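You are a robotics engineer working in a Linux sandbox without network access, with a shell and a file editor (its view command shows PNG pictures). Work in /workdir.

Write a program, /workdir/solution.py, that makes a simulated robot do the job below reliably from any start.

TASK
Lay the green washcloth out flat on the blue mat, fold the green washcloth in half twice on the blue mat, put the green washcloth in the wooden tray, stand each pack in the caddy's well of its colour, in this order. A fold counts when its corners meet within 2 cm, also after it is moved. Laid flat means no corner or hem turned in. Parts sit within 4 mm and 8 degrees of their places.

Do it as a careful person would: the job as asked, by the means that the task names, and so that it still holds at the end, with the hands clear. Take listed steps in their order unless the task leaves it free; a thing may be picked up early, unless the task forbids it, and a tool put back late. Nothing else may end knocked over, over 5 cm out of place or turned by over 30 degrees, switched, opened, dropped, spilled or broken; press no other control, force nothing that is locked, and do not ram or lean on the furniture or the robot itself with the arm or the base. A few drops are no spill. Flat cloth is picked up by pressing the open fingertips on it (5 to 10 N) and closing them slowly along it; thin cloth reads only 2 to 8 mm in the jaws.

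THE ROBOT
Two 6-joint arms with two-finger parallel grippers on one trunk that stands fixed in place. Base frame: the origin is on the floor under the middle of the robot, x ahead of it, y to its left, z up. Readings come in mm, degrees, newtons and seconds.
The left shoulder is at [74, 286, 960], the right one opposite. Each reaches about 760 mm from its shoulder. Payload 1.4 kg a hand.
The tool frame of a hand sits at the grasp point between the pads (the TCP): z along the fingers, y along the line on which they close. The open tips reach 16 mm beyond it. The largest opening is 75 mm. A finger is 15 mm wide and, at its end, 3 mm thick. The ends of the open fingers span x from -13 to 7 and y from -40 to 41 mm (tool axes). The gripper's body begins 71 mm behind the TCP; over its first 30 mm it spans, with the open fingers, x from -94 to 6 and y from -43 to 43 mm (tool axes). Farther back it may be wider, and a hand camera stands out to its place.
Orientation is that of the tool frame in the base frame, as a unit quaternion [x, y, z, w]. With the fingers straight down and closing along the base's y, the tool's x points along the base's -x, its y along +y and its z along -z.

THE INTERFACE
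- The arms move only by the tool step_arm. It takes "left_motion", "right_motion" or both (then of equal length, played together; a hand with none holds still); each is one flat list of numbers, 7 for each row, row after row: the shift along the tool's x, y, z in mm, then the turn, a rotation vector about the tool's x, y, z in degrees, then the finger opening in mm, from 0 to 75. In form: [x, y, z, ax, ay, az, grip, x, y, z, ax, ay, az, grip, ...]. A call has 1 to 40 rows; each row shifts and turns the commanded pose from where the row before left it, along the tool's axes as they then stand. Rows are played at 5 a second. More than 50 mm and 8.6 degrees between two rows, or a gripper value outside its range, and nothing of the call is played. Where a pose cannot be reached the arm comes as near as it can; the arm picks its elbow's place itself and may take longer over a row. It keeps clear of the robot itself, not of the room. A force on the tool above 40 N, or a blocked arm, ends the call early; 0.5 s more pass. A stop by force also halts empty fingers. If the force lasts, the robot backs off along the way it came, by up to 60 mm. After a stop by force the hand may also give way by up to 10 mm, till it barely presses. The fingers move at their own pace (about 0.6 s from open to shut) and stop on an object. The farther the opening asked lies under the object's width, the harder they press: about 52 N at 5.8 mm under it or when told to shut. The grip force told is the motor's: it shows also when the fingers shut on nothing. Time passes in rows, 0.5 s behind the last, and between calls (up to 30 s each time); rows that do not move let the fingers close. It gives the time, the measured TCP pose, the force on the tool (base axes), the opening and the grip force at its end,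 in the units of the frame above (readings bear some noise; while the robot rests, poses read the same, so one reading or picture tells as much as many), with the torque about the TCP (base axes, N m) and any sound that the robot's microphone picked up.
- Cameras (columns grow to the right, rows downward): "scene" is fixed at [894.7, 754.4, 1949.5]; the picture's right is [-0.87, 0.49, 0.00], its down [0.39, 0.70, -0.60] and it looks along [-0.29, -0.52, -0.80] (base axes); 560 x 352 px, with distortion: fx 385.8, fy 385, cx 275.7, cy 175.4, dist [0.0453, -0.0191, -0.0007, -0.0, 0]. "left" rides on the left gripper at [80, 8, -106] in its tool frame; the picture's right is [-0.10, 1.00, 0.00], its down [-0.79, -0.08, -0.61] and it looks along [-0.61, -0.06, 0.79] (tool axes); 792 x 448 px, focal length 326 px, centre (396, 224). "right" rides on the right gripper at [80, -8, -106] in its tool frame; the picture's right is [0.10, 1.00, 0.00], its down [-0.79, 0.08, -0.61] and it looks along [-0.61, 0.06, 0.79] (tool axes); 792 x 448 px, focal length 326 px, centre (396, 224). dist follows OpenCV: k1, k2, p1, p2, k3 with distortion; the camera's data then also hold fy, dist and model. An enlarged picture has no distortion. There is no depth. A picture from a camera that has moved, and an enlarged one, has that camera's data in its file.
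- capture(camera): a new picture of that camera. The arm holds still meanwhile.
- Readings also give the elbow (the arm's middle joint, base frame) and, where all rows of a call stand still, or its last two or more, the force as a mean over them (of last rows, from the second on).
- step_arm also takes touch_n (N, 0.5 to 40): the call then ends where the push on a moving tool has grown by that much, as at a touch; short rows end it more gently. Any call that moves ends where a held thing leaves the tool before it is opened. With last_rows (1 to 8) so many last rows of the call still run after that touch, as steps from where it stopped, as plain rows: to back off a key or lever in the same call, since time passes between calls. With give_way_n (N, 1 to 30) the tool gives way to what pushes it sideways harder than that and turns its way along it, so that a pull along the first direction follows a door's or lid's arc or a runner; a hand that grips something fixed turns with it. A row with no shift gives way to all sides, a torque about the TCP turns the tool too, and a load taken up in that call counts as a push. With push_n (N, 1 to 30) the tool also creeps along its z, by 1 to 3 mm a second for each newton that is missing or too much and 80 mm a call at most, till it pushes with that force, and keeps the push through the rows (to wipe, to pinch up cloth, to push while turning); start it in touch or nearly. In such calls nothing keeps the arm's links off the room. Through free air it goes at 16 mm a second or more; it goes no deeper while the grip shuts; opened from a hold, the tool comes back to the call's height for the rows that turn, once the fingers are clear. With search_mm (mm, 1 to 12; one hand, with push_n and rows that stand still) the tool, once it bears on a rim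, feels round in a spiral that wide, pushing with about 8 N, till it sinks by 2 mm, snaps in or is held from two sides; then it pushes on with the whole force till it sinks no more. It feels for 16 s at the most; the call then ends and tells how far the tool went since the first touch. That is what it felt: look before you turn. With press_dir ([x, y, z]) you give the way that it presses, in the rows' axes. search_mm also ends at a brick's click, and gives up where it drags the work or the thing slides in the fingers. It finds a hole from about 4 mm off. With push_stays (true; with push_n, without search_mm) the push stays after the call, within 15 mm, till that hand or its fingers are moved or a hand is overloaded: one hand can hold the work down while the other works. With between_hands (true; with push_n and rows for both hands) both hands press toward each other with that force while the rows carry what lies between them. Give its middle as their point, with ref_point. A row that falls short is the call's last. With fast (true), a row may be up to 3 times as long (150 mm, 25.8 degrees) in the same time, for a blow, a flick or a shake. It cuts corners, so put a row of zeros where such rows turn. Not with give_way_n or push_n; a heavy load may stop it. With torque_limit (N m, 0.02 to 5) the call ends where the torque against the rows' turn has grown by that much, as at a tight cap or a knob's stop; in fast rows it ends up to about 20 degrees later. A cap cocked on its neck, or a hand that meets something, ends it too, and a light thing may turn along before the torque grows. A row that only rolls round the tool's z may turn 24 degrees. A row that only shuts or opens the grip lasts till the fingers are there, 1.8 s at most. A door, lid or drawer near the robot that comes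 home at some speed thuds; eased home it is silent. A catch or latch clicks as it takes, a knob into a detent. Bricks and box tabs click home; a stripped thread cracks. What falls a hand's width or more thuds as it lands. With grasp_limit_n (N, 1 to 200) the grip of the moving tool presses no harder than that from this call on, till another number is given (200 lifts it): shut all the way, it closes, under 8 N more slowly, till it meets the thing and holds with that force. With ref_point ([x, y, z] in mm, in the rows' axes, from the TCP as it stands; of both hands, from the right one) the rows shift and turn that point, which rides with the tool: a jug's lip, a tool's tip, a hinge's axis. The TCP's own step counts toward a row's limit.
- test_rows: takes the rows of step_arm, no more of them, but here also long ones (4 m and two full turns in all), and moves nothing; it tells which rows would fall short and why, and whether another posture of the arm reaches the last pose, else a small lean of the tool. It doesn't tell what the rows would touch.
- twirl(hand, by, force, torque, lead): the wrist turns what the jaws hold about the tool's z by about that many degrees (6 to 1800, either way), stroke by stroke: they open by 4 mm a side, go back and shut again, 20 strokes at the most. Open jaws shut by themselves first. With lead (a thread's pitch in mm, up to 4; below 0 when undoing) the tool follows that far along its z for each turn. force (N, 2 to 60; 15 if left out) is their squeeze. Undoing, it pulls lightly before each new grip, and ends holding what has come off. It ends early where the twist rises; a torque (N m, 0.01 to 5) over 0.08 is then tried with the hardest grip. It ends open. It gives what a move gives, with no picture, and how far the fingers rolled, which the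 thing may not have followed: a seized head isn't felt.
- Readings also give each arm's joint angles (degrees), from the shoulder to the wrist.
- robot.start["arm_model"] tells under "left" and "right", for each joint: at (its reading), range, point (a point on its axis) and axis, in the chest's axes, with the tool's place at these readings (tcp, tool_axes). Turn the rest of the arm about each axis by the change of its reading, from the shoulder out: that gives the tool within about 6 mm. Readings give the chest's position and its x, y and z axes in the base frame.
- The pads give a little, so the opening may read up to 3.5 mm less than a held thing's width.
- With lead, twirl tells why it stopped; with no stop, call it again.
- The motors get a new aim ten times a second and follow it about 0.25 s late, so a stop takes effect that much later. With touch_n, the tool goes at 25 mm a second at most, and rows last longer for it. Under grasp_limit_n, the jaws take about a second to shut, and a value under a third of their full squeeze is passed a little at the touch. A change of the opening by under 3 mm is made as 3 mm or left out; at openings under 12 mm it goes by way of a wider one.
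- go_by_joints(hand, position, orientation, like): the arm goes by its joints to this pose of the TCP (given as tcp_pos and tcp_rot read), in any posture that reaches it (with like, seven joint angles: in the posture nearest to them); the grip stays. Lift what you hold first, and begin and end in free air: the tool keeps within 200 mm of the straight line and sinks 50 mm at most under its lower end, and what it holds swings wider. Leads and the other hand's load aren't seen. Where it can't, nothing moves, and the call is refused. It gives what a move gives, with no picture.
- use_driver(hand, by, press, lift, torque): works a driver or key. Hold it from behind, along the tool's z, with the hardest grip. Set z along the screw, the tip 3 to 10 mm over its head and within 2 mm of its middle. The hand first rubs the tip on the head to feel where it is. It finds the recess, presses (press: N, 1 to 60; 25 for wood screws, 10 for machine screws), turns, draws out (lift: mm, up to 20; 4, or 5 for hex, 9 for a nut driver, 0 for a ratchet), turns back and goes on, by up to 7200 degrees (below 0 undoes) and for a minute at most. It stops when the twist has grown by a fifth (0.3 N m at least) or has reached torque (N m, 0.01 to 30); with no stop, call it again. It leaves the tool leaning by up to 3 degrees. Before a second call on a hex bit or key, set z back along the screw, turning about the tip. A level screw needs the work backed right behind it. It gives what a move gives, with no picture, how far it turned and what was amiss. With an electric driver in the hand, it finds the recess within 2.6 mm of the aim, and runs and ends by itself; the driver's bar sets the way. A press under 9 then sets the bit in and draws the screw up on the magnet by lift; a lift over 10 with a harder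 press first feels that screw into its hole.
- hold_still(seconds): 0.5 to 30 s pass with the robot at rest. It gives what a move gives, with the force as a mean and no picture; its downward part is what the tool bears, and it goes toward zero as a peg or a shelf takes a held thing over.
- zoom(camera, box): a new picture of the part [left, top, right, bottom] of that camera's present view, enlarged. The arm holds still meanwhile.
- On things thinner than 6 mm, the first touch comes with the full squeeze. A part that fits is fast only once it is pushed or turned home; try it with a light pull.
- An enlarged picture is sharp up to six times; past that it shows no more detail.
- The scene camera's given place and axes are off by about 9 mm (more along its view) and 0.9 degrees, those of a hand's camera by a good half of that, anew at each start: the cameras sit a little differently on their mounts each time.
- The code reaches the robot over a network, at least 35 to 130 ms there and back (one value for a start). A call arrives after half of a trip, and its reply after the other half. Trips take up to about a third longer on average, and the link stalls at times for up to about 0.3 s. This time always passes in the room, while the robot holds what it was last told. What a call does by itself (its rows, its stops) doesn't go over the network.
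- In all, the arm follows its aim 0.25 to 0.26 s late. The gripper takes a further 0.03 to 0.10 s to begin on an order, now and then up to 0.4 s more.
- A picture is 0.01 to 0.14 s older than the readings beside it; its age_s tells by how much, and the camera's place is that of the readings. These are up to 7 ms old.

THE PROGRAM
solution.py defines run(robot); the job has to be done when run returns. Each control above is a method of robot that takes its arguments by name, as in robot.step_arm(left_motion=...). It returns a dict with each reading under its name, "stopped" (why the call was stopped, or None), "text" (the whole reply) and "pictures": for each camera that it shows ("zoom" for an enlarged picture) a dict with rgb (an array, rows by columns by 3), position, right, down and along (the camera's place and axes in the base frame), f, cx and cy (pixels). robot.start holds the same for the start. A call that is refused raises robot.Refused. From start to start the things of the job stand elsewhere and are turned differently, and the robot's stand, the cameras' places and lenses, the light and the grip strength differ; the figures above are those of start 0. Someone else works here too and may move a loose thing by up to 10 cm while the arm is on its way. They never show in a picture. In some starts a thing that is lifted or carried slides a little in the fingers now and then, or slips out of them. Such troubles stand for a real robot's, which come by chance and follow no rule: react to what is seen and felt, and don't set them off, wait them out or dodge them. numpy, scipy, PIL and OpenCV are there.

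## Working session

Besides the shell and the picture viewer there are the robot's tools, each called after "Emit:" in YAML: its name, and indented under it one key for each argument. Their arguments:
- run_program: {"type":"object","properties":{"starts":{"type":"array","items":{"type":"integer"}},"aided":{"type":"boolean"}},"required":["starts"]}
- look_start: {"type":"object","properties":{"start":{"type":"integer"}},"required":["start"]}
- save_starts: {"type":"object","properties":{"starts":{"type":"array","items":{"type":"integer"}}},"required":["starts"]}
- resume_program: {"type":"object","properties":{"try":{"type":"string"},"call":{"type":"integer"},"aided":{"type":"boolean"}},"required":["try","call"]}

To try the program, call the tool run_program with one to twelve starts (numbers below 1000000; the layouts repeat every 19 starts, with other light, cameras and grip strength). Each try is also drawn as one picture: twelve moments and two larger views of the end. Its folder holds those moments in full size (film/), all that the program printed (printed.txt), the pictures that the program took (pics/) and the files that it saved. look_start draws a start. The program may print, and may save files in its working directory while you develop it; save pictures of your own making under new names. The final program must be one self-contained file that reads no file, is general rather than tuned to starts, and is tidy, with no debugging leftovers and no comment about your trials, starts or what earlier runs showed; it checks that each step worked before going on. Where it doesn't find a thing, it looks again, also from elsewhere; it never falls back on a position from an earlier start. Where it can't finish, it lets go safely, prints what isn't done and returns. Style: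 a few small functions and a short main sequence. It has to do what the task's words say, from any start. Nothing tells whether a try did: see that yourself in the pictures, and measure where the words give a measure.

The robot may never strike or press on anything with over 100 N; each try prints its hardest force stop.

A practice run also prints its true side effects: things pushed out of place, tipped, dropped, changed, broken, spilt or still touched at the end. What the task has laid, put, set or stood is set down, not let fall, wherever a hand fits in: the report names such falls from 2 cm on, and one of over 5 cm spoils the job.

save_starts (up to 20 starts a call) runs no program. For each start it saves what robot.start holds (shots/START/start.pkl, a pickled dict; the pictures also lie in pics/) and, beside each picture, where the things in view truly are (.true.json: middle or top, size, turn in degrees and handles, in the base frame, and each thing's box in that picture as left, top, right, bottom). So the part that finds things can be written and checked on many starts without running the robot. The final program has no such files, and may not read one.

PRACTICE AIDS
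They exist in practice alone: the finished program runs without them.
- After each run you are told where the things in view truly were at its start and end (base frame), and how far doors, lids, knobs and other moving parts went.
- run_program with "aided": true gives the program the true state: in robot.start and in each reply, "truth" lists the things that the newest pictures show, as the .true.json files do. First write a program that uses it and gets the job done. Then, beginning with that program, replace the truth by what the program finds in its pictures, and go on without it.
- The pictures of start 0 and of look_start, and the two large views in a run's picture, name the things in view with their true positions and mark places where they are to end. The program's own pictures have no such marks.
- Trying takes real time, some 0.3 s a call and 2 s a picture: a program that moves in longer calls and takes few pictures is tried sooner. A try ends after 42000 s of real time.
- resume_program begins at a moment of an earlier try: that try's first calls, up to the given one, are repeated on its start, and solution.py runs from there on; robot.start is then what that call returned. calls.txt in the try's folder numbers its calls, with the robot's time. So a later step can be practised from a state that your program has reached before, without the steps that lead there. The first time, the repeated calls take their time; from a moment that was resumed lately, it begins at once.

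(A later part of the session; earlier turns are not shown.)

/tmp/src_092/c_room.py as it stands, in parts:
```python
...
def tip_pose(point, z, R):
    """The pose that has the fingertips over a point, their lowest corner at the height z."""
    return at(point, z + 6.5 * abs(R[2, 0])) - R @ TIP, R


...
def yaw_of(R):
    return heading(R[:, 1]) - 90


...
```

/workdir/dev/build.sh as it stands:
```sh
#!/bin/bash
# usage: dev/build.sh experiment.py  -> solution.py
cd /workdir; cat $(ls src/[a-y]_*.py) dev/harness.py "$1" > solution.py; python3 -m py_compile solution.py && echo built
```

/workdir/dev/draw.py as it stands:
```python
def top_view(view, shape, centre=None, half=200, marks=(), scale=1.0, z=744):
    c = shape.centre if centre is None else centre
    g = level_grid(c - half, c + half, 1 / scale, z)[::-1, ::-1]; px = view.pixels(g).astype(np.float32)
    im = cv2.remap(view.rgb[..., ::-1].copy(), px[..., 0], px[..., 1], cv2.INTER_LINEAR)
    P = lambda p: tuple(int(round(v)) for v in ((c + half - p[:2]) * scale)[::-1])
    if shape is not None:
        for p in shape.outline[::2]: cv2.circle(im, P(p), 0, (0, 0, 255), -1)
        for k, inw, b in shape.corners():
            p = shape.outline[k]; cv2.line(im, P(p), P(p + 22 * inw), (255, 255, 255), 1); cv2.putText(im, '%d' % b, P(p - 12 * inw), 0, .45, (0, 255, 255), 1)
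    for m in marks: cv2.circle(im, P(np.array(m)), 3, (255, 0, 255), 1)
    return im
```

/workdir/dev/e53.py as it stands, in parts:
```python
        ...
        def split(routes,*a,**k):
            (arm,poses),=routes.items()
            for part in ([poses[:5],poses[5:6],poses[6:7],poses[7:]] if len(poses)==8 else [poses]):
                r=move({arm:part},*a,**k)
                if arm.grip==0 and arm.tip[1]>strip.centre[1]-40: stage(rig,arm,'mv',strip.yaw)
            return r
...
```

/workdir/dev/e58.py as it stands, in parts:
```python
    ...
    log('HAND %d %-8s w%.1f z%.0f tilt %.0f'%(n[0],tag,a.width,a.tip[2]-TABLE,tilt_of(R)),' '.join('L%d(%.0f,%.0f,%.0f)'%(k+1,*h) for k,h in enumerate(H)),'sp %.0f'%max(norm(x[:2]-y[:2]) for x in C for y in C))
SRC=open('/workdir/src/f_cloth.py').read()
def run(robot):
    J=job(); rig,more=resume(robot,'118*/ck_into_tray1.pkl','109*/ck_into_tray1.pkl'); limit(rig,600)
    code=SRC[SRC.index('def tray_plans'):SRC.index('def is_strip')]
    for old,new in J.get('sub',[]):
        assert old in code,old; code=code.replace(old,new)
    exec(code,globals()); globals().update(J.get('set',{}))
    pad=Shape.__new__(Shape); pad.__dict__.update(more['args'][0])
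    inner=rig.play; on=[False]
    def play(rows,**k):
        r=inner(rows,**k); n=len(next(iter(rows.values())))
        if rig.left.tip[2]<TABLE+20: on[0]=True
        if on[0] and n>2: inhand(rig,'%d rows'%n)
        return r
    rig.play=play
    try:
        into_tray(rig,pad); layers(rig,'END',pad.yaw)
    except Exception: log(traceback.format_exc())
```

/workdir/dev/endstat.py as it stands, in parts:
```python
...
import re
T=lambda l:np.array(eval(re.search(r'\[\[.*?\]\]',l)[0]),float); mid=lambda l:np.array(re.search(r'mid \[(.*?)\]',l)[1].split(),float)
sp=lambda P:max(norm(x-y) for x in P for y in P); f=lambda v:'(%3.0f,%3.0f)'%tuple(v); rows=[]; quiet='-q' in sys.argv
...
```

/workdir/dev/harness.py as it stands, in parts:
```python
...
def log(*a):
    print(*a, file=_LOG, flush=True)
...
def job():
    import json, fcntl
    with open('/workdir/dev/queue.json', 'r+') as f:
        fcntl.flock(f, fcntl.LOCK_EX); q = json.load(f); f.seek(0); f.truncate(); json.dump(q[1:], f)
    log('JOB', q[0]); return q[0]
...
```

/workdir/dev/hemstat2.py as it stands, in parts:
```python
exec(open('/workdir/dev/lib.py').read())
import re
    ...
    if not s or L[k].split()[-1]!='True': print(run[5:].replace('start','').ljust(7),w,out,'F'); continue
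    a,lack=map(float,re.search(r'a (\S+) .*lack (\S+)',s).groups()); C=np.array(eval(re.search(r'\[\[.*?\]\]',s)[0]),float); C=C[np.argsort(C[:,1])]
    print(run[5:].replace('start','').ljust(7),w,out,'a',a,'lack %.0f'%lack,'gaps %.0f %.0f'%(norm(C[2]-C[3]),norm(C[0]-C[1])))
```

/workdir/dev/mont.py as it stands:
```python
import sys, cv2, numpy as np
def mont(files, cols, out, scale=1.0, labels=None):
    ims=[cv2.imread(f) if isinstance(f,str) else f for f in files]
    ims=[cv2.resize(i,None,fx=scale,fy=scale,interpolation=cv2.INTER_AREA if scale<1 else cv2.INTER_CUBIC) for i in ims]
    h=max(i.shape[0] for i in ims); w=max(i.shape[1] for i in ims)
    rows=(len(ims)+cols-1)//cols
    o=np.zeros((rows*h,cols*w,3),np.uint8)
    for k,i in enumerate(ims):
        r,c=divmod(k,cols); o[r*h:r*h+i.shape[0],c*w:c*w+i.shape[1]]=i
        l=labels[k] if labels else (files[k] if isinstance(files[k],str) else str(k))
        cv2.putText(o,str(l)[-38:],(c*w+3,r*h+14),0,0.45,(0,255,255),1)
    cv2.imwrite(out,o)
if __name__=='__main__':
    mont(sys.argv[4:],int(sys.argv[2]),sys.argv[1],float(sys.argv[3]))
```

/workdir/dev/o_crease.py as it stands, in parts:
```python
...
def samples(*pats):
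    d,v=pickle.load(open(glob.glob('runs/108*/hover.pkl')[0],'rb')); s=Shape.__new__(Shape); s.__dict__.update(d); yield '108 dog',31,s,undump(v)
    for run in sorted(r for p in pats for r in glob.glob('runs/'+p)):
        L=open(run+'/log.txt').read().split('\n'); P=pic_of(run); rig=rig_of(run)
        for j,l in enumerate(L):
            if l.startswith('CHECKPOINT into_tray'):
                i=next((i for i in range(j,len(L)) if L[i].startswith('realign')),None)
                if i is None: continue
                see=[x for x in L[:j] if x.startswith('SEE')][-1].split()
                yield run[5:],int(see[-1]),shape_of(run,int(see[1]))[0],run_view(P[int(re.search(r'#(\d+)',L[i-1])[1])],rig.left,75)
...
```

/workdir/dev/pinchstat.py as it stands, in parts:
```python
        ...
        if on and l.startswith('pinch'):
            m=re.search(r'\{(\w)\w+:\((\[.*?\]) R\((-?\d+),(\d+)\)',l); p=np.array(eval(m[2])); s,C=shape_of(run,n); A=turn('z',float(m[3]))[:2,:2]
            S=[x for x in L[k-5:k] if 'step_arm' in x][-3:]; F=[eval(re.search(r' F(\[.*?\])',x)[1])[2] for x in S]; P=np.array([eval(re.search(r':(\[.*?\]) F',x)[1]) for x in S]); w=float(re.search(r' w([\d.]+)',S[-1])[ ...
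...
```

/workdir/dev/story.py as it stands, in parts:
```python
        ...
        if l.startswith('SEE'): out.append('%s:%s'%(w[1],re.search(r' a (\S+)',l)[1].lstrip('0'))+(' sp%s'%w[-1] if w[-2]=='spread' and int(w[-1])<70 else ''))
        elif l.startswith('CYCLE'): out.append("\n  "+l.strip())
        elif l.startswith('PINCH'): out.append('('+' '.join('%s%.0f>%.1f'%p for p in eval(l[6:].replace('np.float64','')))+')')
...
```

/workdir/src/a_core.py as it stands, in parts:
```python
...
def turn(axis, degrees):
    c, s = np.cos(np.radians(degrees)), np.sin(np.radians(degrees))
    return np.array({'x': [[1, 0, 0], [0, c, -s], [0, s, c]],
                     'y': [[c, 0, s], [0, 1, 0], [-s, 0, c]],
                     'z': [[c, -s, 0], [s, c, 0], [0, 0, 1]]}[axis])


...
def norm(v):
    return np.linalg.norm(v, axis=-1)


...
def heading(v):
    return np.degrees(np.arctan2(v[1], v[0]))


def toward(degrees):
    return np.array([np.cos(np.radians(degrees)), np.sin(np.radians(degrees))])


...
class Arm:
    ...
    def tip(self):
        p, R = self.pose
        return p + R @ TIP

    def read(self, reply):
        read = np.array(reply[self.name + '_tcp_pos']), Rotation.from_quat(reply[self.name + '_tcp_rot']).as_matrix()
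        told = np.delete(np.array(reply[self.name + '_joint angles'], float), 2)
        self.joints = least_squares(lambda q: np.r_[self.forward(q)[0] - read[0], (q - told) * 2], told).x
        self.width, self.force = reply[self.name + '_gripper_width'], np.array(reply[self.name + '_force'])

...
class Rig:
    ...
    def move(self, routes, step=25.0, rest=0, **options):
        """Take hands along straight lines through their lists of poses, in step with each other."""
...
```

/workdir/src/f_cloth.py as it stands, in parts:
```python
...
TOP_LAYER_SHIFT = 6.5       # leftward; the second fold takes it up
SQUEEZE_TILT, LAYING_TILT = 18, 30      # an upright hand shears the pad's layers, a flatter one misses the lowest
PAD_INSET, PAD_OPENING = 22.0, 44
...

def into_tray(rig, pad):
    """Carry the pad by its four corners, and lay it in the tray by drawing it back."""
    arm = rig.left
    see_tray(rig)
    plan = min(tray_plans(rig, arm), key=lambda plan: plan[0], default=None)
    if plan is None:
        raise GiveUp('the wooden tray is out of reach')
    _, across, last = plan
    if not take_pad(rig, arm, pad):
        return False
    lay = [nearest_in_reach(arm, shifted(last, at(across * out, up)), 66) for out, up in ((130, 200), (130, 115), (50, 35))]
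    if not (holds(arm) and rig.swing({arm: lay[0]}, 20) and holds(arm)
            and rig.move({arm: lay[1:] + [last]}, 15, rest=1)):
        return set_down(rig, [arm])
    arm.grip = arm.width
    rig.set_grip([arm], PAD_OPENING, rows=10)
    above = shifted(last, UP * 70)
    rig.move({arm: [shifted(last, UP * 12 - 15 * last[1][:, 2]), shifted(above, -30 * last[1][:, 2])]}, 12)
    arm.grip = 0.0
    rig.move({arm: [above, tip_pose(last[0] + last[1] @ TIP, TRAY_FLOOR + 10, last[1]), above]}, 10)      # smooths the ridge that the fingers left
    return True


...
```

Emit:
run_program:
  starts: [52,54,55,56,59,60,61,62]
  aided: true

```text
start 52: the program ran to its end; ended at 875 s after 526 calls; force stops 0; side effects: none; picture: runs/120_start52/film.png
truly, at the start (base frame, mm): green washcloth middle [460.0, 364.0, 755.0], its own corners [[539.0, 356.0, 746.0], [523.0, 292.0, 745.0], [381.0, 232.0, 743.0], [373.0, 481.0, 743.0]], 51% lying open; blue mat top [528.0, 0.0, 741.0], turned -90.0 degrees; towel basket top [735.0, 336.0, 745.0], turned -90.0 degrees; baby shampoo bottle middle [432.0, -367.0, 795.0], turned 134.0 degrees; hair rinse bottle middle [328.0, -250.0, 790.0], turned 162.0 degrees; curl spray can middle [328.0, -404.0, 792.0], turned 132.0 degrees; hair butter jar middle [384.0, -467.0, 767.0], turned 10.0 degrees; scalp oil bottle middle [412.0, -236.0, 775.0], turned -150.0 degrees; hair foam bottle middle [364.0, -343.0, 782.0], turned 71.0 degrees; white hair wash caddy middle [588.0, -310.0, 755.0], turned -90.0 degrees
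truly, at the end (base frame, mm): green washcloth middle [737.0, 328.0, 760.0], its own corners [[651.0, 339.0, 752.0], [650.0, 325.0, 755.0], [658.0, 318.0, 762.0], [654.0, 333.0, 748.0]], 26% lying open; blue mat top [528.0, 0.0, 741.0], turned -90.0 degrees; towel basket top [734.0, 336.0, 745.0], turned -90.0 degrees; baby shampoo bottle middle [432.0, -367.0, 795.0], turned 134.0 degrees; hair rinse bottle middle [328.0, -250.0, 790.0], turned 162.0 degrees; curl spray can middle [328.0, -404.0, 792.0], turned 132.0 degrees; hair butter jar middle [384.0, -467.0, 767.0], turned 10.0 degrees; scalp oil bottle middle [412.0, -236.0, 775.0], turned -150.0 degrees; hair foam bottle middle [364.0, -343.0, 782.0], turned 71.0 degrees; white hair wash caddy middle [588.0, -310.0, 755.0], turned -90.0 degrees; yellow toddler t-shirt middle [547.0, 641.0, 760.0], its own corners (two of the hem, then the upper outer ends) [[502.0, 663.0, 741.0], [534.0, 659.0, 742.0], [485.0, 672.0, 743.0], [577.0, 588.0, 741.0]], the middle of its top edge [554.0, 711.0, 742.0], 28% lying open
done

start 54: the program ran to its end; ended at 1298 s after 641 calls; force stops 0; side effects: none; picture: runs/120_start54/film.png
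truly, at the start (base frame, mm): green washcloth middle [380.0, 353.0, 755.0], its own corners [[462.0, 366.0, 768.0], [461.0, 292.0, 743.0], [399.0, 230.0, 744.0], [268.0, 425.0, 744.0]], 46% lying open; blue mat top [478.0, 0.0, 741.0], turned -90.0 degrees; towel basket top [656.0, 335.0, 745.0], turned -91.0 degrees; baby shampoo bottle middle [414.0, -330.0, 795.0], turned 126.0 degrees; hair rinse bottle middle [488.0, -473.0, 790.0], turned -93.0 degrees; curl spray can middle [316.0, -247.0, 792.0], turned 177.0 degrees; hair butter jar middle [385.0, -432.0, 767.0], turned 98.0 degrees; scalp oil bottle middle [385.0, -230.0, 775.0], turned -68.0 degrees; hair foam bottle middle [333.0, -312.0, 782.0], turned 85.0 degrees; white hair wash caddy middle [538.0, -310.0, 755.0], turned -90.0 degrees
truly, at the end (base frame, mm): green washcloth middle [654.0, 344.0, 757.0], its own corners [[585.0, 283.0, 758.0], [585.0, 290.0, 752.0], [595.0, 285.0, 748.0], [595.0, 284.0, 766.0]], 27% lying open; blue mat top [478.0, 0.0, 741.0], turned -90.0 degrees; towel basket top [656.0, 335.0, 745.0], turned -91.0 degrees; baby shampoo bottle middle [414.0, -330.0, 795.0], turned 126.0 degrees; hair rinse bottle middle [488.0, -473.0, 790.0], turned -93.0 degrees; curl spray can middle [316.0, -247.0, 792.0], turned 177.0 degrees; hair butter jar middle [385.0, -432.0, 767.0], turned 98.0 degrees; scalp oil bottle middle [385.0, -230.0, 775.0], turned -68.0 degrees; hair foam bottle middle [333.0, -312.0, 782.0], turned 85.0 degrees; white hair wash caddy middle [538.0, -310.0, 755.0], turned -90.0 degrees; yellow toddler t-shirt middle [497.0, 642.0, 760.0], its own corners (two of the hem, then the upper outer ends) [[452.0, 663.0, 741.0], [484.0, 659.0, 742.0],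 [435.0, 672.0, 743.0], [527.0, 588.0, 741.0]], the middle of its top edge [504.0, 711.0, 742.0], 28% lying open; wooden tray middle [656.0, 335.0, 760.0], turned -91.0 degrees
done

start 55: the program ran to its end; ended at 504 s after 345 calls; force stops 0; side effects: none; picture: runs/120_start55/film.png
truly, at the start (base frame, mm): green washcloth middle [439.0, 270.0, 754.0], its own corners [[523.0, 257.0, 750.0], [484.0, 188.0, 744.0], [343.0, 147.0, 743.0], [364.0, 400.0, 743.0]], 54% lying open; blue mat top [528.0, -100.0, 741.0], turned -90.0 degrees; towel basket top [761.0, 214.0, 745.0], turned -120.0 degrees; baby shampoo bottle middle [407.0, -476.0, 795.0], turned 48.0 degrees; hair rinse bottle middle [475.0, -429.0, 790.0], turned -8.0 degrees; curl spray can middle [423.0, -338.0, 792.0], turned 132.0 degrees; hair butter jar middle [352.0, -406.0, 767.0], turned -1.0 degrees; scalp oil bottle middle [318.0, -312.0, 775.0], turned 162.0 degrees; hair foam bottle middle [349.0, -549.0, 782.0], turned -160.0 degrees; white hair wash caddy middle [588.0, -410.0, 755.0], turned -90.0 degrees
truly, at the end (base frame, mm): green washcloth middle [744.0, 206.0, 758.0], its own corners [[655.0, 190.0, 752.0], [663.0, 178.0, 748.0], [661.0, 194.0, 767.0], [656.0, 205.0, 760.0]], 27% lying open; blue mat top [528.0, -100.0, 741.0], turned -90.0 degrees; towel basket top [761.0, 214.0, 745.0], turned -120.0 degrees; baby shampoo bottle middle [407.0, -476.0, 795.0], turned 48.0 degrees; hair rinse bottle middle [475.0, -429.0, 790.0], turned -8.0 degrees; curl spray can middle [423.0, -338.0, 792.0], turned 132.0 degrees; hair butter jar middle [352.0, -406.0, 767.0], turned -1.0 degrees; scalp oil bottle middle [318.0, -312.0, 775.0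], turned 162.0 degrees; hair foam bottle middle [349.0, -549.0, 782.0], turned -160.0 degrees; wooden tray middle [761.0, 214.0, 760.0], turned -120.0 degrees; yellow toddler t-shirt middle [547.0, 541.0, 760.0], its own corners (two of the hem, then the upper outer ends) [[502.0, 563.0, 741.0], [534.0, 559.0, 742.0], [485.0, 572.0, 743.0], [577.0, 488.0, 741.0]], the middle of its top edge [554.0, 611.0, 742.0], 28% lying open; white hair wash caddy middle [588.0, -410.0, 755.0], turned -90.0 degrees
EXC the washcloth could not be laid flat

start 56: the program ran to its end; ended at 1878 s after 905 calls; force stops 0; side effects: none; picture: runs/120_start56/film.png
truly, at the start (base frame, mm): green washcloth middle [349.0, 243.0, 754.0], its own corners [[433.0, 261.0, 766.0], [428.0, 175.0, 743.0], [377.0, 130.0, 743.0], [231.0, 311.0, 744.0]], 47% lying open; blue mat top [428.0, -100.0, 741.0], turned -90.0 degrees; towel basket top [598.0, 247.0, 745.0], turned -113.0 degrees; baby shampoo bottle middle [372.0, -420.0, 795.0], turned 155.0 degrees; hair rinse bottle middle [237.0, -586.0, 790.0], turned -12.0 degrees; curl spray can middle [313.0, -499.0, 792.0], turned -105.0 degrees; hair butter jar middle [329.0, -562.0, 767.0], turned -162.0 degrees; scalp oil bottle middle [235.0, -483.0, 775.0], turned 154.0 degrees; hair foam bottle middle [271.0, -359.0, 782.0], turned 49.0 degrees; white hair wash caddy middle [488.0, -410.0, 755.0], turned -90.0 degrees; wooden tray middle [598.0, 247.0, 760.0], turned -113.0 degrees
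truly, at the end (base frame, mm): green washcloth middle [589.0, 245.0, 762.0], its own corners [[506.0, 213.0, 765.0], [510.0, 224.0, 748.0], [506.0, 224.0, 756.0], [509.0, 215.0, 760.0]], 25% lying open; blue mat top [428.0, -100.0, 741.0], turned -90.0 degrees; towel basket top [598.0, 247.0, 745.0], turned -113.0 degrees; baby shampoo bottle middle [372.0, -420.0, 795.0], turned 155.0 degrees; hair rinse bottle middle [237.0, -586.0, 790.0], turned -12.0 degrees; curl spray can middle [313.0, -499.0, 792.0], turned -105.0 degrees; hair butter jar middle [329.0, -562.0, 767.0], turned -162.0 degrees; scalp oil bottle middle [235.0, -483.0, 775.0], turned 154.0 degrees; hair foam bottle middle [271.0, -359.0, 782.0], turned 49.0 degrees; white hair wash caddy middle [488.0, -410.0, 755.0], turned -90.0 degrees; yellow toddler t-shirt middle [447.0, 542.0, 760.0], its own corners (two of the hem, then the upper outer ends) [[402.0, 563.0, 741.0], [434.0, 559.0, 742.0], [385.0, 572.0, 743.0], [477.0, 488.0, 741.0]], the middle of its top edge [454.0, 611.0, 742.0], 28% lying open; wooden tray middle [598.0, 247.0, 760.0], turned -113.0 degrees
done

start 59: the program ran to its end; ended at 982 s after 516 calls; force stops 0; side effects: none; picture: runs/120_start59/film.png
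truly, at the start (base frame, mm): green washcloth middle [422.0, 358.0, 755.0], its own corners [[505.0, 358.0, 766.0], [487.0, 278.0, 743.0], [434.0, 238.0, 747.0], [320.0, 450.0, 744.0]], 46% lying open; blue mat top [528.0, 0.0, 741.0], turned -90.0 degrees; towel basket top [683.0, 336.0, 745.0], turned -78.0 degrees; baby shampoo bottle middle [330.0, -239.0, 795.0], turned -164.0 degrees; hair rinse bottle middle [466.0, -233.0, 790.0], turned -85.0 degrees; curl spray can middle [370.0, -309.0, 792.0], turned 108.0 degrees; hair butter jar middle [373.0, -406.0, 767.0], turned -84.0 degrees; scalp oil bottle middle [338.0, -469.0, 775.0], turned -60.0 degrees; hair foam bottle middle [399.0, -234.0, 782.0], turned 21.0 degrees; white hair wash caddy middle [588.0, -310.0, 755.0], turned -90.0 degrees
truly, at the end (base frame, mm): green washcloth middle [684.0, 334.0, 759.0], its own corners [[621.0, 387.0, 767.0], [617.0, 379.0, 748.0], [614.0, 386.0, 755.0], [617.0, 390.0, 759.0]], 25% lying open; blue mat top [528.0, 0.0, 741.0], turned -90.0 degrees; towel basket top [683.0, 336.0, 745.0], turned -78.0 degrees; baby shampoo bottle middle [330.0, -239.0, 795.0], turned -164.0 degrees; hair rinse bottle middle [466.0, -233.0, 790.0], turned -85.0 degrees; curl spray can middle [370.0, -309.0, 792.0], turned 108.0 degrees; hair butter jar middle [373.0, -406.0, 767.0], turned -84.0 degrees; scalp oil bottle middle [338.0, -469.0, 775.0], turned -60.0 degrees; hair foam bottle middle [399.0, -234.0, 782.0], turned 21.0 degrees; white hair wash caddy middle [588.0, -310.0, 755.0], turned -90.0 degrees; yellow toddler t-shirt middle [547.0, 641.0, 760.0], its own corners (two of the hem, then the upper outer ends) [[502.0, 663.0, 741.0], [534.0, 659.0, 742.0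], [485.0, 672.0, 743.0], [577.0, 588.0, 741.0]], the middle of its top edge [554.0, 711.0, 742.0], 28% lying open
done

start 60: the program ran to its end; ended at 624 s after 432 calls; force stops 0; side effects: none; picture: runs/120_start60/film.png
truly, at the start (base frame, mm): green washcloth middle [453.0, 415.0, 755.0], its own corners [[533.0, 416.0, 765.0], [523.0, 341.0, 743.0], [454.0, 293.0, 743.0], [346.0, 500.0, 744.0]], 46% lying open; blue mat top [528.0, 50.0, 741.0], turned -90.0 degrees; towel basket top [742.0, 370.0, 745.0], turned -102.0 degrees; baby shampoo bottle middle [441.0, -255.0, 795.0], turned -49.0 degrees; hair rinse bottle middle [472.0, -399.0, 790.0], turned 119.0 degrees; curl spray can middle [413.0, -330.0, 792.0], turned 169.0 degrees; hair butter jar middle [332.0, -356.0, 767.0], turned -20.0 degrees; scalp oil bottle middle [395.0, -392.0, 775.0], turned -177.0 degrees; hair foam bottle middle [351.0, -229.0, 782.0], turned 165.0 degrees; white hair wash caddy middle [588.0, -260.0, 755.0], turned -90.0 degrees
truly, at the end (base frame, mm): green washcloth middle [466.0, 41.0, 744.0], its own corners [[592.0, 170.0, 746.0], [341.0, 165.0, 751.0], [343.0, -91.0, 750.0], [593.0, -74.0, 746.0]], 98% lying open; blue mat top [528.0, 50.0, 741.0], turned -90.0 degrees; towel basket top [741.0, 370.0, 745.0], turned -102.0 degrees; baby shampoo bottle middle [441.0, -255.0, 795.0], turned -49.0 degrees; hair rinse bottle middle [472.0, -399.0, 790.0], turned 119.0 degrees; curl spray can middle [413.0, -330.0, 792.0], turned 169.0 degrees; hair butter jar middle [332.0, -356.0, 767.0], turned -20.0 degrees; scalp oil bottle middle [395.0, -392.0, 775.0], turned -177.0 degrees; hair foam bottle middle [351.0, -229.0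, 782.0], turned 165.0 degrees; white hair wash caddy middle [588.0, -260.0, 755.0], turned -90.0 degrees
EXC the washcloth could not be folded and put in the tray

start 61: the program ran to its end; ended at 2196 s after 1104 calls; force stops 0; side effects: wash towel is still touched; picture: runs/120_start61/film.png
truly, at the start (base frame, mm): green washcloth middle [311.0, 382.0, 754.0], its own corners [[390.0, 372.0, 749.0], [376.0, 309.0, 745.0], [231.0, 248.0, 743.0], [214.0, 500.0, 743.0]], 53% lying open; blue mat top [428.0, 0.0, 741.0], turned -90.0 degrees; towel basket top [646.0, 323.0, 745.0], turned -84.0 degrees; baby shampoo bottle middle [354.0, -324.0, 795.0], turned 28.0 degrees; hair rinse bottle middle [363.0, -250.0, 790.0], turned 83.0 degrees; curl spray can middle [242.0, -270.0, 792.0], turned 23.0 degrees; hair butter jar middle [413.0, -450.0, 767.0], turned 179.0 degrees; scalp oil bottle middle [248.0, -325.0, 775.0], turned -3.0 degrees; hair foam bottle middle [249.0, -433.0, 782.0], turned 61.0 degrees; white hair wash caddy middle [488.0, -310.0, 755.0], turned -90.0 degrees
truly, at the end (base frame, mm): green washcloth middle [368.0, 24.0, 921.0], its own corners [[402.0, 131.0, 1016.0], [407.0, -79.0, 1005.0], [332.0, -109.0, 814.0], [347.0, 146.0, 793.0]], 23% lying open; blue mat top [428.0, 0.0, 741.0], turned -90.0 degrees; towel basket top [646.0, 323.0, 745.0], turned -84.0 degrees; baby shampoo bottle middle [354.0, -324.0, 795.0], turned 28.0 degrees; hair rinse bottle middle [363.0, -250.0, 790.0], turned 83.0 degrees; hair butter jar middle [413.0, -450.0, 767.0], turned 179.0 degrees; hair foam bottle middle [249.0, -433.0, 782.0], turned 61.0 degrees; white hair wash caddy middle [488.0, -310.0,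 755.0], turned -90.0 degrees; wooden tray middle [646.0, 323.0, 760.0], turned -84.0 degrees
EXC time limit

start 62: the program ran to its end; ended at 699 s after 396 calls; force stops 0; side effects: none; picture: runs/120_start62/film.png
truly, at the start (base frame, mm): green washcloth middle [347.0, 355.0, 755.0], its own corners [[431.0, 358.0, 761.0], [414.0, 282.0, 744.0], [351.0, 233.0, 745.0], [243.0, 442.0, 744.0]], 46% lying open; blue mat top [428.0, 0.0, 741.0], turned -90.0 degrees; towel basket top [630.0, 315.0, 745.0], turned -112.0 degrees; baby shampoo bottle middle [328.0, -262.0, 795.0], turned 88.0 degrees; hair rinse bottle middle [387.0, -245.0, 790.0], turned 95.0 degrees; curl spray can middle [277.0, -410.0, 792.0], turned 131.0 degrees; hair butter jar middle [345.0, -460.0, 767.0], turned 32.0 degrees; scalp oil bottle middle [348.0, -337.0, 775.0], turned 148.0 degrees; hair foam bottle middle [256.0, -484.0, 782.0], turned -149.0 degrees; white hair wash caddy middle [488.0, -310.0, 755.0], turned -90.0 degrees; wooden tray middle [630.0, 315.0, 760.0], turned -112.0 degrees
truly, at the end (base frame, mm): green washcloth middle [635.0, 308.0, 759.0], its own corners [[565.0, 268.0, 748.0], [556.0, 272.0, 763.0], [549.0, 280.0, 755.0], [558.0, 281.0, 748.0]], 26% lying open; blue mat top [428.0, 0.0, 741.0], turned -90.0 degrees; towel basket top [630.0, 315.0, 745.0], turned -112.0 degrees; baby shampoo bottle middle [328.0, -262.0, 795.0], turned 88.0 degrees; hair rinse bottle middle [387.0, -245.0, 790.0], turned 95.0 degrees; curl spray can middle [277.0, -410.0, 792.0], turned 131.0 degrees; hair butter jar middle [345.0, -460.0, 767.0], turned 32.0 degrees; scalp oil bottle middle [348.0, -337.0, 775.0], turned 148.0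 degrees; white hair wash caddy middle [488.0, -310.0, 755.0], turned -90.0 degrees; wooden tray middle [630.0, 315.0, 760.0], turned -112.0 degrees
done
```

```bash
cd /workdir; sed -i "s/elif l.startswith('CYCLE')/elif l.startswith(('CYCLE','AGAIN'))/" dev/story.py; python3 dev/story.py '120*' | sed -E 's/\((l|r)[0-9]+>[0-9.]+( r[0-9]+>[0-9.]+)?\) //g' | cut -c1-1500; python3 dev/endstat.py '120*' | cut -c1-200; grep -H 'is_in_tray\|is_pad' runs/120*/log.txt | grep False | cut -c1-150
```

```text
120_start52 1:.57 DRAG 2:.84 SPREAD_OUT 3:.99 h- h- h- h- h- h- h- h- h- h- h- h- SPREAD_OUT FOLD_ONCE! 4:1.00 h- h+ h+ FOLD_ONCE 5:.51 FOLD_AGAIN 6:.25 sp8 INTO_TRAY 7:.29 sp9 
  AGAIN 8:.33 sp9 DRAG 9:.64 SPREAD_OUT STRETCH 10:.57 SPREAD_OUT STRETCH 11:.83 SPREAD_OUT 12:.81 SPREAD_OUT 13:1.02 h- h- h- h- h- h- h- h- h- h- h- h- SPREAD_OUT FOLD_ONCE! 14:1.00 h+ h+ h- h+ h+ FOLD_ONCE 15:.52 FOLD_AGAIN 16:.27 sp23 INTO_TRAY 17:.28 sp22
120_start54 1:.50 DRAG 2:.78 SPREAD_OUT 3:1.02 h- h- h+ h+ FOLD_ONCE 4:.51 FOLD_AGAIN 5:.26 sp12 INTO_TRAY 6:.25 sp24 
  AGAIN 7:.29 sp24 DRAG 8:.46 STRETCH! 9:.53 STRETCH! 10:.34 DRAG 11:.37 DRAG 12:.30 DRAG 13:.42 SLIDE 14:.44 SPREAD_OUT STRETCH 15:.44 SPREAD_OUT STRETCH 16:.46 SPREAD_OUT STRETCH 17:.81 SPREAD_OUT 18:.78 SPREAD_OUT 19:.77 SPREAD_OUT 20:.77 SPREAD_OUT 21:1.02 h+ h+ FOLD_ONCE 22:.51 FOLD_AGAIN 23:.26 sp14 INTO_TRAY 24:.27 sp12
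120_start55 1:.58 DRAG 2:.85 SPREAD_OUT 3:1.00 h- h+ h+ FOLD_ONCE 4:.51 SLIDE FOLD_AGAIN! 5:.51 FOLD_AGAIN 6:.26 sp15 INTO_TRAY 7:.29 sp28 
  AGAIN 8:.34 sp28 9:.34 sp28 10:.34 sp28 11:.34 sp28 12:.34 sp28 13:.34 sp28 14:.34 sp28 15:.34 sp28 16:.34 sp28 17:.34 sp28 18:.34 sp28 19:.34 sp28 20:.34 sp28 21:.34 sp28 22:.34 sp28 23:.34 sp28 24:.34 sp28 25:.34 sp28 26:.34 sp28 27:.34 sp28 28:.34 sp28 29:.34 sp28 30:.34 sp28 31:.35 sp28 32:.34 sp28 33:.34 sp28 34:.34 sp28 35:.34 sp28 36:.34 sp28 37:.34 sp28 <run_path>.GiveUp: the washcloth could not be laid flat
120_start56 1:.51 DRAG 2:.81 SPREAD_OUT STRETCH 3:.57 SPREAD_OUT STRETCH 4:.71 SPREAD_OUT 5:.81 SPREAD_OUT 6:1.00 h- h+ h+ FOLD_ONCE 7:.51 SLIDE FOLD_AGAIN! 8:.51 FOLD_AGAIN 9:.27 sp17 [STOP #258] [STOP #259] [STOP #260] [STOP #261] [STOP #263] [STOP #266] INTO_TRAY! 10:.27 sp18 11:.29 sp18 DRAG 12:.29 sp20 DRAG 13:.43 SLIDE 14:.41 SPREAD_OUT STRETCH 15:.44 SPREAD_OUT STRETCH 16:1.01 SLIDE 17:1.00 h- h+ h+ FOLD_ONCE 18:.52 FOLD_AGAIN 19:.26 sp14 INTO_TRAY 20:.27 sp14 
  AGAIN 21:.30 sp14 DRAG 22:.47 SPREAD_OUT STRETCH 23:.55 SPREAD_OUT STRETCH 24:.42 SPREAD_OUT STRETCH 25:.51 DRAG 26:.56 SLIDE 27:.56 SPREAD_OUT STRETCH 28:.55 SPREAD_OUT STRETCH 29:.55 SPREAD_OUT STRETCH 30:1.02 SLIDE 31:1.00 h- h- h- h- h+ h+ FOLD_ONCE 32:.52 SLIDE FOLD_AGAIN! 33:.52 FOLD_AGAIN 34:.25 sp13 INTO_TRAY 35:.27 sp12
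120_start59 1:.49 DRAG 2:.83 SPREAD_OUT 3:1.00 h- h+ h+ FOLD_ONCE 4:.52 FOLD_AGAIN 5:.25 sp12 INTO_TRAY 6:.31 sp18 
  AGAIN 7:.35 sp18 DRAG 8:.28 DRAG 9:.34 SLIDE 10:.35 SPREAD_OUT! STRETCH! 11:.43 STRETCH! 12:.33 DRAG 13:.47 DRAG 14:.29 SPREAD_OUT STRETCH 15:.68 SPREAD_OUT 16:1.00 h- h- h- h- h+ h+ FOLD_ONCE 17:.52 FOLD_AGAIN 18:.25 sp14 INTO_TRAY 19:.29 sp11
120_start60 1:.53 DRAG 2:.80 SPREAD_OUT 3:1.00 h- h- h- h+ h+ FOLD_ONCE 4:.51 FOLD_AGAIN 5:.25 sp14 INTO_TRAY 6:.29 sp7 
  AGAIN 7:.33 sp7 [STOP #193] DRAG! 8:.36 SLIDE 9:.37 SPREAD_OUT STRETCH 10:.65 SPREAD_OUT 11:1.01 FOLD_ONCE! 12:1.01 FOLD_ONCE! 13:1.01 FOLD_ONCE! 14:1.00 FOLD_ONCE! 15:1.01 FOLD_ONCE! 16:1.01 FOLD_ONCE! 17:1.01 FOLD_ONCE! 18:1.00 FOLD_ONCE! 19:1.00 FOLD_ONCE! 20:1.01 FOLD_ONCE! 21:1.01 FOLD_ONCE! 22:1.01 FOLD_ONCE! 23:1.00 FOLD_ONCE! 24:1.00 25:1.01 FOLD_ONCE! 26:1.01 FOLD_ONCE! 27:1.01 FOLD_ONCE! 28:1.01 FOLD_ONCE! 29:1.01 FOLD_ONCE! 30:1.01 FOLD_ONCE! 31:1.01 FOLD_ONCE! 32:1.01 FOLD_ONCE! 33:1.01 FOLD_ONCE! 34:1.01 FOLD_ONCE! 35:1.01 FOLD_ONCE! 36:1.01 <run_path>.GiveUp: the washcloth could not be folded and put
120_start61 1:.59 DRAG 2:.71 SPREAD_OUT 3:1.00 h+ h+ h+ h+ h+ FOLD_ONCE 4:.52 SLIDE FOLD_AGAIN! 5:.52 FOLD_AGAIN 6:.27 sp24 7:.29 sp24 DRAG 8:.54 SLIDE 9:.55 SPREAD_OUT STRETCH 10:.60 SPREAD_OUT STRETCH 11:.55 SPREAD_OUT STRETCH 12:.55 DRAG 13:.39 DRAG 14:.48 SLIDE 15:.47 SPREAD_OUT STRETCH 16:.56 STRETCH! 17:.30 DRAG 18:.38 SLIDE 19:.38 SPREAD_OUT STRETCH 20:.69 SPREAD_OUT 21:.98 SPREAD_OUT STRETCH 22:1.03 SLIDE 23:1.02 h- h- h- h- h+ h- FOLD_ONCE 24:.51 SLIDE FOLD_AGAIN! 25:.51 FOLD_AGAIN 26:.27 sp12 INTO_TRAY 27:.28 sp27 
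  AGAIN 28:.31 sp27 DRAG 29:.29 sp57 DRAG 30:.57 SPREAD_OUT STRETCH 31:.70 SPREAD_OUT 32:.92 SPREAD_OUT 33:.82 SPREAD_OUT 34:.88 SPREAD_OUT 35:.91 SPREAD_OUT 36:.89 SPREAD_OUT STRETCH 37:.92 SPREAD_OUT 38:.89 SPREAD_OUT 39:.91 SPREAD_OUT 40:.90 SPREAD_OUT 41:.91 SPREAD_OUT STRETCH 42:.81 SPREAD_OUT 43:.77 SPREAD_OUT 44:.77 SPREAD_OUT 45:.73 SPREAD_OUT 46:.76 RuntimeError: time limit
120_start62 1:.49 DRAG 2:.79 SPREAD_OUT 3:.98 h- h- h- h+ h+ FOLD_ONCE 4:.50 FOLD_AGAIN 5:.25 sp12 INTO_TRAY 6:.26 sp12 
  AGAIN 7:.29 sp12 DRAG 8:.55 SPREAD_OUT STRETCH 9:.61 SPREAD_OUT 10:.90 SPREAD_OUT 11:.99 FOLD_ONCE! 12:.99 FOLD_ONCE! 13:.99 FOLD_ONCE! 14:.99 FOLD_ONCE! 15:.99 FOLD_ONCE! 16:.99 FOLD_ONCE! 17:.99 h- h+ h+ FOLD_ONCE 18:.51 FOLD_AGAIN 19:.26 sp11 INTO_TRAY 20:.28 sp20
120_start52 pad 2-1,3-4,flap (  5,  6) ( -2,  0) (  3, -3) sp  8 | tray (  4,  7) ( -2, -4) ( -1,  3) sp  9
120_start52 pad 2-1,3-4,flap (  8,  7) ( -4, 10) ( -6,-12) sp 23 | tray (  2,  6) ( -1, 11) ( -9,-11) sp 22
120_start54 pad 2-1,3-4,flap (  6,  5) ( -2,  9) (  2, -5) sp 12 | tray (-13, -8) (  3,  0) (-14, -7) sp 24
120_start54 pad 2-1,3-4,flap (  7, 11) ( -8,  2) ( -1, -4) sp 14 | tray ( -2, 10) (  6, 10) (  3,  0) sp 12
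120_start55 pad 2-1,3-4,flap ( -0,  3) (  2, 11) ( 12,  0) sp 15 | tray (  5, 13) (  6, 10) ( 12,  9) sp 28
120_start56 pad 2-1,3-4,flap ( 10,  9) ( -5,  1) (  3,  5) sp 14 | tray ( 10, 10) (  1,  0) ( -6,  4) sp 14
120_start56 pad 2-1,3-4,flap ( 11,  7) (  1,  0) (  0, -3) sp 13 | tray ( -2,  4) (  3, -2) ( -9, -4) sp 12
120_start59 pad 2-1,3-4,flap ( 10,  6) (  6,  1) ( -1, -4) sp 12 | tray ( 12,  8) ( 10,  2) ( -6,  2) sp 18
120_start59 pad 2-1,3-4,flap (  8,  8) (-11,  6) (  4, -3) sp 14 | tray ( -2,  7) ( -4,  3) (  4,  6) sp 11
120_start60 pad 2-1,3-4,flap (  3,  6) ( -6,  6) (  1, -7) sp 14 | tray ( -5,  4) ( -4,  1) ( -3, -1) sp  7
120_start61 pad 2-1,3-4,flap ( -3, -3) (  5, 11) (  0, -1) sp 12 | tray ( -4,  2) ( 11, 18) (-15, -7) sp 27
120_start62 pad 2-1,3-4,flap (  3,  5) ( -4, 11) (  7, -1) sp 12 | tray ( -7,  2) (-10, -0) (  4,  1) sp 12
120_start62 pad 2-1,3-4,flap ( -0, -1) (  5, 10) (  4,  2) sp 11 | tray (  9, 11) (  5, 10) ( -2,  9) sp 20
pad    mean [ 5.2  5.4 -1.8  6.1  2.3 -2.7] sd [4.2 3.7 5.  4.5 4.2 4.1]
tray   mean [ 0.6  6.   1.9  4.6 -3.2  0.4] sd [7.1 5.2 5.7 6.2 7.5 6.1]
change mean [-4.6  0.6  3.7 -1.5 -5.5  3.1] sd [7.7 6.3 4.3 5.1 5.5 4.4]
slope [0.2 0.1 0.8 0.8 1.2 1. ] r [0.1 0.1 0.7 0.6 0.7 0.7]
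tray spreads [ 7  9 11 12 12 12 14 18 20 22 24 27 28] ok 0.62
flap nulled  [ 7  9 10 12 13 14 15 15 21 21 22 25 30]
all nulled   [ 7 10 10 10 11 13 13 15 16 17 23 25 25]
runs/120_start56/log.txt:is_pad (S([373.6, -44.6] [134.2, 137.0] yaw 29.9 a 0.27 u 0)) -> False
runs/120_start61/log.txt:is_pad (S([352.0, 103.7] [140.1, 139.8] yaw -0.7 a 0.27 u 0)) -> False
```

```bash
cd /workdir
cat > dev/traystat.py <<'E'
exec(open('/workdir/dev/lib.py').read())
import re
T=lambda l:np.array(eval(re.search(r'\[\[.*?\]\]',l)[0]),float); mid=lambda l:np.array(re.search(r'mid \[(.*?)\]',l)[1].split(),float)
sp=lambda P:max(norm(x-y) for x in P for y in P)
def own(C,m): return (C[:,:2]-C[:,:2].mean(0))@turn('z',heading(m[:2]-C[:,:2].mean(0)))[:2,:2], heading(m[:2]-C[:,:2].mean(0))
rows=[]
for run in sorted(r for p in sys.argv[1:] for r in glob.glob('runs/'+p)):
  L=open(run+'/log.txt').read().split('\n')
  for k in [i for i,l in enumerate(L) if l.startswith('into_tray') and 'True' in l]:
    j=max(i for i in range(k) if L[i].startswith('CHECKPOINT into_tray'))
    lb=[l for l in L[:j] if l.startswith('TRUE')][-1]; le=[l for l in L[k:] if l.startswith('TRUE')][0]; B,E=T(lb),T(le); o=np.argsort(B[:,2]); (b,hb),(e,he)=own(B[o],mid(lb)),own(E[o],mid(le))
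    pl=[l for l in L[j:k] if l.startswith('pinch')][-1]; pt=np.array(eval(re.search(r'\[.*?\]',pl)[0])); yaw=float(re.search(r'R\((-?\d+)',pl)[1]); w=re.search(r'([\d.]+)\)\]',[l for l in L[j:k] if l.startswith('PINCH')][-1])[1]
    P=(pt-B[o,:2])@turn('z',yaw)[:2,:2]; f=lambda v:' '.join('%3.0f'%x for x in v)
    rows.append((o[0]%2,b,e,P))
    print(run[5:].replace('start',''),'L1=%d'%o[0],'w',w,'inset',f(P[:,0]),'| lat0',f(-P[:,1]),'| dlat',f(e[:,1]-b[:,1]),'| dalong',f(e[:,0]-b[:,0]),'| sp %2.0f>%2.0f'%(sp(b),sp(e)),'yaw %3.0f %3.0f'%(hb-yaw,he))
for par in (0,1):
    R=[r for r in rows if r[0]==par]; D=np.array([r[2]-r[1] for r in R]); E=np.array([r[2] for r in R]); ok=np.abs(D).max((1,2))<30
    print(par,len(R),'dlat mean',D[ok,:,1].mean(0).round(1),'sd',D[ok,:,1].std(0).round(1),'dalong',D[ok,:,0].mean(0).round(1),D[ok,:,0].std(0).round(1),'end lat',E[ok,:,1].mean(0).round(1),E[ok,:,1].std(0).round(1),'along',E[ok,:,0].mean(0).round(1),E[ok,:,0].std(0).round(1))
E
python3 dev/traystat.py '109*' '118*' '120*'
```

```text
109_31 L1=3 w 9.7 inset  23  20  27  20 | lat0  -8  -3   5  -2 | dlat   3  -1   0  -1 | dalong   4   3   1  -8 | sp 14>13 yaw   1  22
109_32 L1=1 w 8.6 inset  22  23  20  10 | lat0  -5   2   9   5 | dlat   2   2  -3  -0 | dalong   2   2  -2  -3 | sp 16>11 yaw  -1  44
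109_33 L1=1 w 10.5 inset  20  23  23  14 | lat0  -1   9  18  14 | dlat   4  -0  -2  -1 | dalong   6   2  -0  -8 | sp 18>15 yaw   1  -4
109_35 L1=1 w 7.5 inset  20  24  17  15 | lat0  -2   6   7   6 | dlat  -2  -2   0   4 | dalong   4   2  -2  -5 | sp  9>14 yaw  -1  50
109_36 L1=1 w 8.7 inset  19  21  15   6 | lat0  -5  -4  16   6 | dlat   5   8  -2 -11 | dalong   8  -2   2  -8 | sp 22>19 yaw  -0  10
109_37 L1=1 w 8.5 inset  17  22  24  16 | lat0 -10  -4   1  -1 | dlat   2   5  -1  -6 | dalong   4   2  -0  -6 | sp 13>13 yaw  -0  14
109_40 L1=1 w 8.5 inset  21  24  22  21 | lat0  -4  -2  -1   2 | dlat  -4   8  -2  -3 | dalong   4   1  -1  -4 | sp  6>16 yaw  -0 -40
118_41 L1=1 w 9.0 inset  22  22  20  13 | lat0  -4   6   1  -1 | dlat   1  -3   0   1 | dalong   7   1  -3  -6 | sp 11>10 yaw  -1  26
118_42 L1=3 w 8.8 inset  19  20  22  15 | lat0  -4   2   8   1 | dlat   5  -0  -3  -2 | dalong   4   1  -1  -4 | sp 12> 9 yaw   0 -41
118_45 L1=1 w 8.8 inset  23  24  20  19 | lat0  -6   3  -4  -4 | dlat   2  -2   2  -2 | dalong   1   2  -1  -2 | sp  9> 7 yaw   0 -34
118_46 L1=1 w 8.9 inset  19  23  20   8 | lat0  -5  -2  -3  -5 | dlat  -6  -0  -3   9 | dalong   4   0   0  -4 | sp 15>15 yaw  -0  10
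118_47 L1=1 w 8.1 inset  27  22  24  21 | lat0  -2   3   9  -1 | dlat   5  -3   0  -2 | dalong   6   4  -0  -9 | sp 12>14 yaw   0  15
118_48 L1=1 w 8.3 inset  17  20  22  16 | lat0  -4  -6   4  -6 | dlat   5   0  -3  -2 | dalong   1   2   1  -4 | sp 11> 9 yaw   1  19
118_49 L1=0 w 7.7 inset  21  22  22  15 | lat0  -5  -1   7   3 | dlat   6   0  -4  -3 | dalong   2   1  -1  -1 | sp 11> 7 yaw   3  29
118_50 L1=1 w 8.1 inset  22  22  21  13 | lat0  -4   1  -8 -14 | dlat -51   9  14  28 | dalong  32  -4 -10 -18 | sp 17>81 yaw  -0  34
118_51 L1=1 w 8.4 inset  22  22  20  13 | lat0  -3   2  -2  -6 | dlat  -8   4   3   2 | dalong   9   1  -1  -9 | sp 12>18 yaw  -1  42
118_53 L1=1 w 7.6 inset  22  20  23  13 | lat0  -9 -10   4  -8 | dlat   4   2  -2  -3 | dalong   1   4   2  -7 | sp 16>14 yaw   2  34
118_57 L1=1 w 8.8 inset  20  18  25  16 | lat0  -3  -6   7  -1 | dlat   9  -2  -3  -3 | dalong   8   3  -1 -10 | sp 14>18 yaw   2   3
118_58 L1=1 w 7.4 inset  22  24  21  11 | lat0  -5   1   3   1 | dlat   8  -5  -2  -1 | dalong   4   4  -3  -5 | sp 13> 8 yaw   0  29
120_52 L1=1 w 8.5 inset  22  22  18  17 | lat0  -1   6   2   4 | dlat  -1  -1  -1   2 | dalong   4   3  -3  -5 | sp  8> 9 yaw   0  -4
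120_52 L1=3 w 9.4 inset  22  21  22  12 | lat0  -1  10  -6 -11 | dlat   3  -2   1  -2 | dalong   3  -0  -0  -2 | sp 23>22 yaw  -1  -1
120_54 L1=1 w 7.8 inset  23  23  22  14 | lat0  -1   7   3  -2 | dlat  18  -5  -8  -5 | dalong   6   3  -0  -9 | sp 12>24 yaw   0  36
120_54 L1=2 w 8.4 inset  20  23  23  16 | lat0  -2  12  -0   4 | dlat   1  -7  11  -5 | dalong   3  -3   2  -2 | sp 14>12 yaw   1  42
120_55 L1=1 w 10.3 inset  22  24  18  11 | lat0  -6  -4   9  -1 | dlat  -9   2   4   2 | dalong   5   1  -1  -5 | sp 15>28 yaw  -0   9
120_56 L1=1 w 8.8 inset  21  21  24  20 | lat0  -4   9   6  10 | dlat   3   4  -2  -6 | dalong   4   3  -1  -5 | sp 14>14 yaw   2  21
120_56 L1=1 w 8.8 inset  25  22  21  22 | lat0  -5   8   0  -1 | dlat  10  -2  -4  -4 | dalong   6  -1  -1  -4 | sp 13>12 yaw   1  18
120_59 L1=1 w 8.8 inset  20  18  15  19 | lat0  -2   9   3  -2 | dlat  -2   1   2  -1 | dalong   4   4  -3  -5 | sp 12>18 yaw  -0 -37
120_59 L1=1 w 7.9 inset  21  20  21   9 | lat0  -2   9   3   6 | dlat   1  -7   5   1 | dalong   7  -0   0  -7 | sp 14>11 yaw  -1 -38
120_60 L1=1 w 8.6 inset  20  22  19  11 | lat0  -5   2  -5  -6 | dlat   3  -5  -1   2 | dalong   6   1  -1  -6 | sp 14> 7 yaw  -1  21
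120_61 L1=2 w 8.2 inset  19  19  21  16 | lat0  -5  -9  -2 -13 | dlat   6   9  -3 -12 | dalong   6   1  -3  -3 | sp 12>27 yaw   0 -38
120_62 L1=1 w 8.8 inset  20  21  20  10 | lat0  -5   1   4  -1 | dlat   5  -5  -6   6 | dalong   4  -1  -0  -4 | sp 12>12 yaw  -0  20
120_62 L1=0 w 8.0 inset  19  19  20  16 | lat0  -6  -6   4  -7 | dlat  -8   8  -0   0 | dalong   5   3  -4  -5 | sp 11>20 yaw   3  23
0 4 dlat mean [ 1.4  2.6  1.  -5. ] sd [5.7 6.3 5.7 4.6] dalong [ 3.9  0.6 -1.7 -2.7] [1.7 2.3 2.3 1.4] end lat [-1.2  3.2  4.6 -6.6] [6.6 3.3 2.5 6.7] along [ 3.3 -0.6 -3.6  0.8] [2.  3.1 2.  2.3]
1 28 dlat mean [ 2.3 -0.3 -1.  -1. ] sd [5.4 3.8 2.7 3.9] dalong [ 4.7  1.8 -0.7 -5.7] [2.1 1.6 1.3 2.1] end lat [-2.2  1.4  2.3 -1.6] [5.8 4.4 4.5 4.5] along [ 3.1 -0.4 -2.1 -0.6] [2.1 3.2 1.8 3.6]
```

```bash
cd /workdir; python3 - <<'E'
s=open('dev/e58.py').read()
s=s.replace("SRC=open","""CREEP=0
_press=press
def press(rig,spots,layers):
    h=_press(rig,spots,layers)
    if CREEP and layers==4:
        arm=rig.left; p,R=spots[arm]; p=p+CREEP*toward(yaw_of(R)); rig.move({arm:[tip_pose(p,h[arm],R)]},3,rest=2); log('CREPT',arm.tip[:2]-p,arm.force)
    return h
SRC=open""").replace("'109*/ck_into_tray1.pkl'","'120*/ck_into_tray*.pkl'")
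open('dev/e58.py','w').write(s)
import json
json.dump([{"set":{"CREEP":12}},{"set":{"CREEP":12,"SQUEEZE_TILT":6}},{"set":{"CREEP":18,"SQUEEZE_TILT":27}}],open('dev/queue.json','w'))
E
dev/build.sh dev/e58.py; grep -H 'CHECKPOINT into_tray' runs/120*/log.txt
```

```text
built
runs/120_start52/log.txt:CHECKPOINT into_tray1 196
runs/120_start52/log.txt:CHECKPOINT into_tray2 495
runs/120_start54/log.txt:CHECKPOINT into_tray1 155
runs/120_start54/log.txt:CHECKPOINT into_tray2 609
runs/120_start55/log.txt:CHECKPOINT into_tray1 165
runs/120_start56/log.txt:CHECKPOINT into_tray1 248
runs/120_start56/log.txt:CHECKPOINT into_tray2 492
runs/120_start56/log.txt:CHECKPOINT into_tray3 870
runs/120_start59/log.txt:CHECKPOINT into_tray1 143
runs/120_start59/log.txt:CHECKPOINT into_tray2 485
runs/120_start60/log.txt:CHECKPOINT into_tray1 151
runs/120_start61/log.txt:CHECKPOINT into_tray1 607
runs/120_start62/log.txt:CHECKPOINT into_tray1 141
runs/120_start62/log.txt:CHECKPOINT into_tray2 361
```

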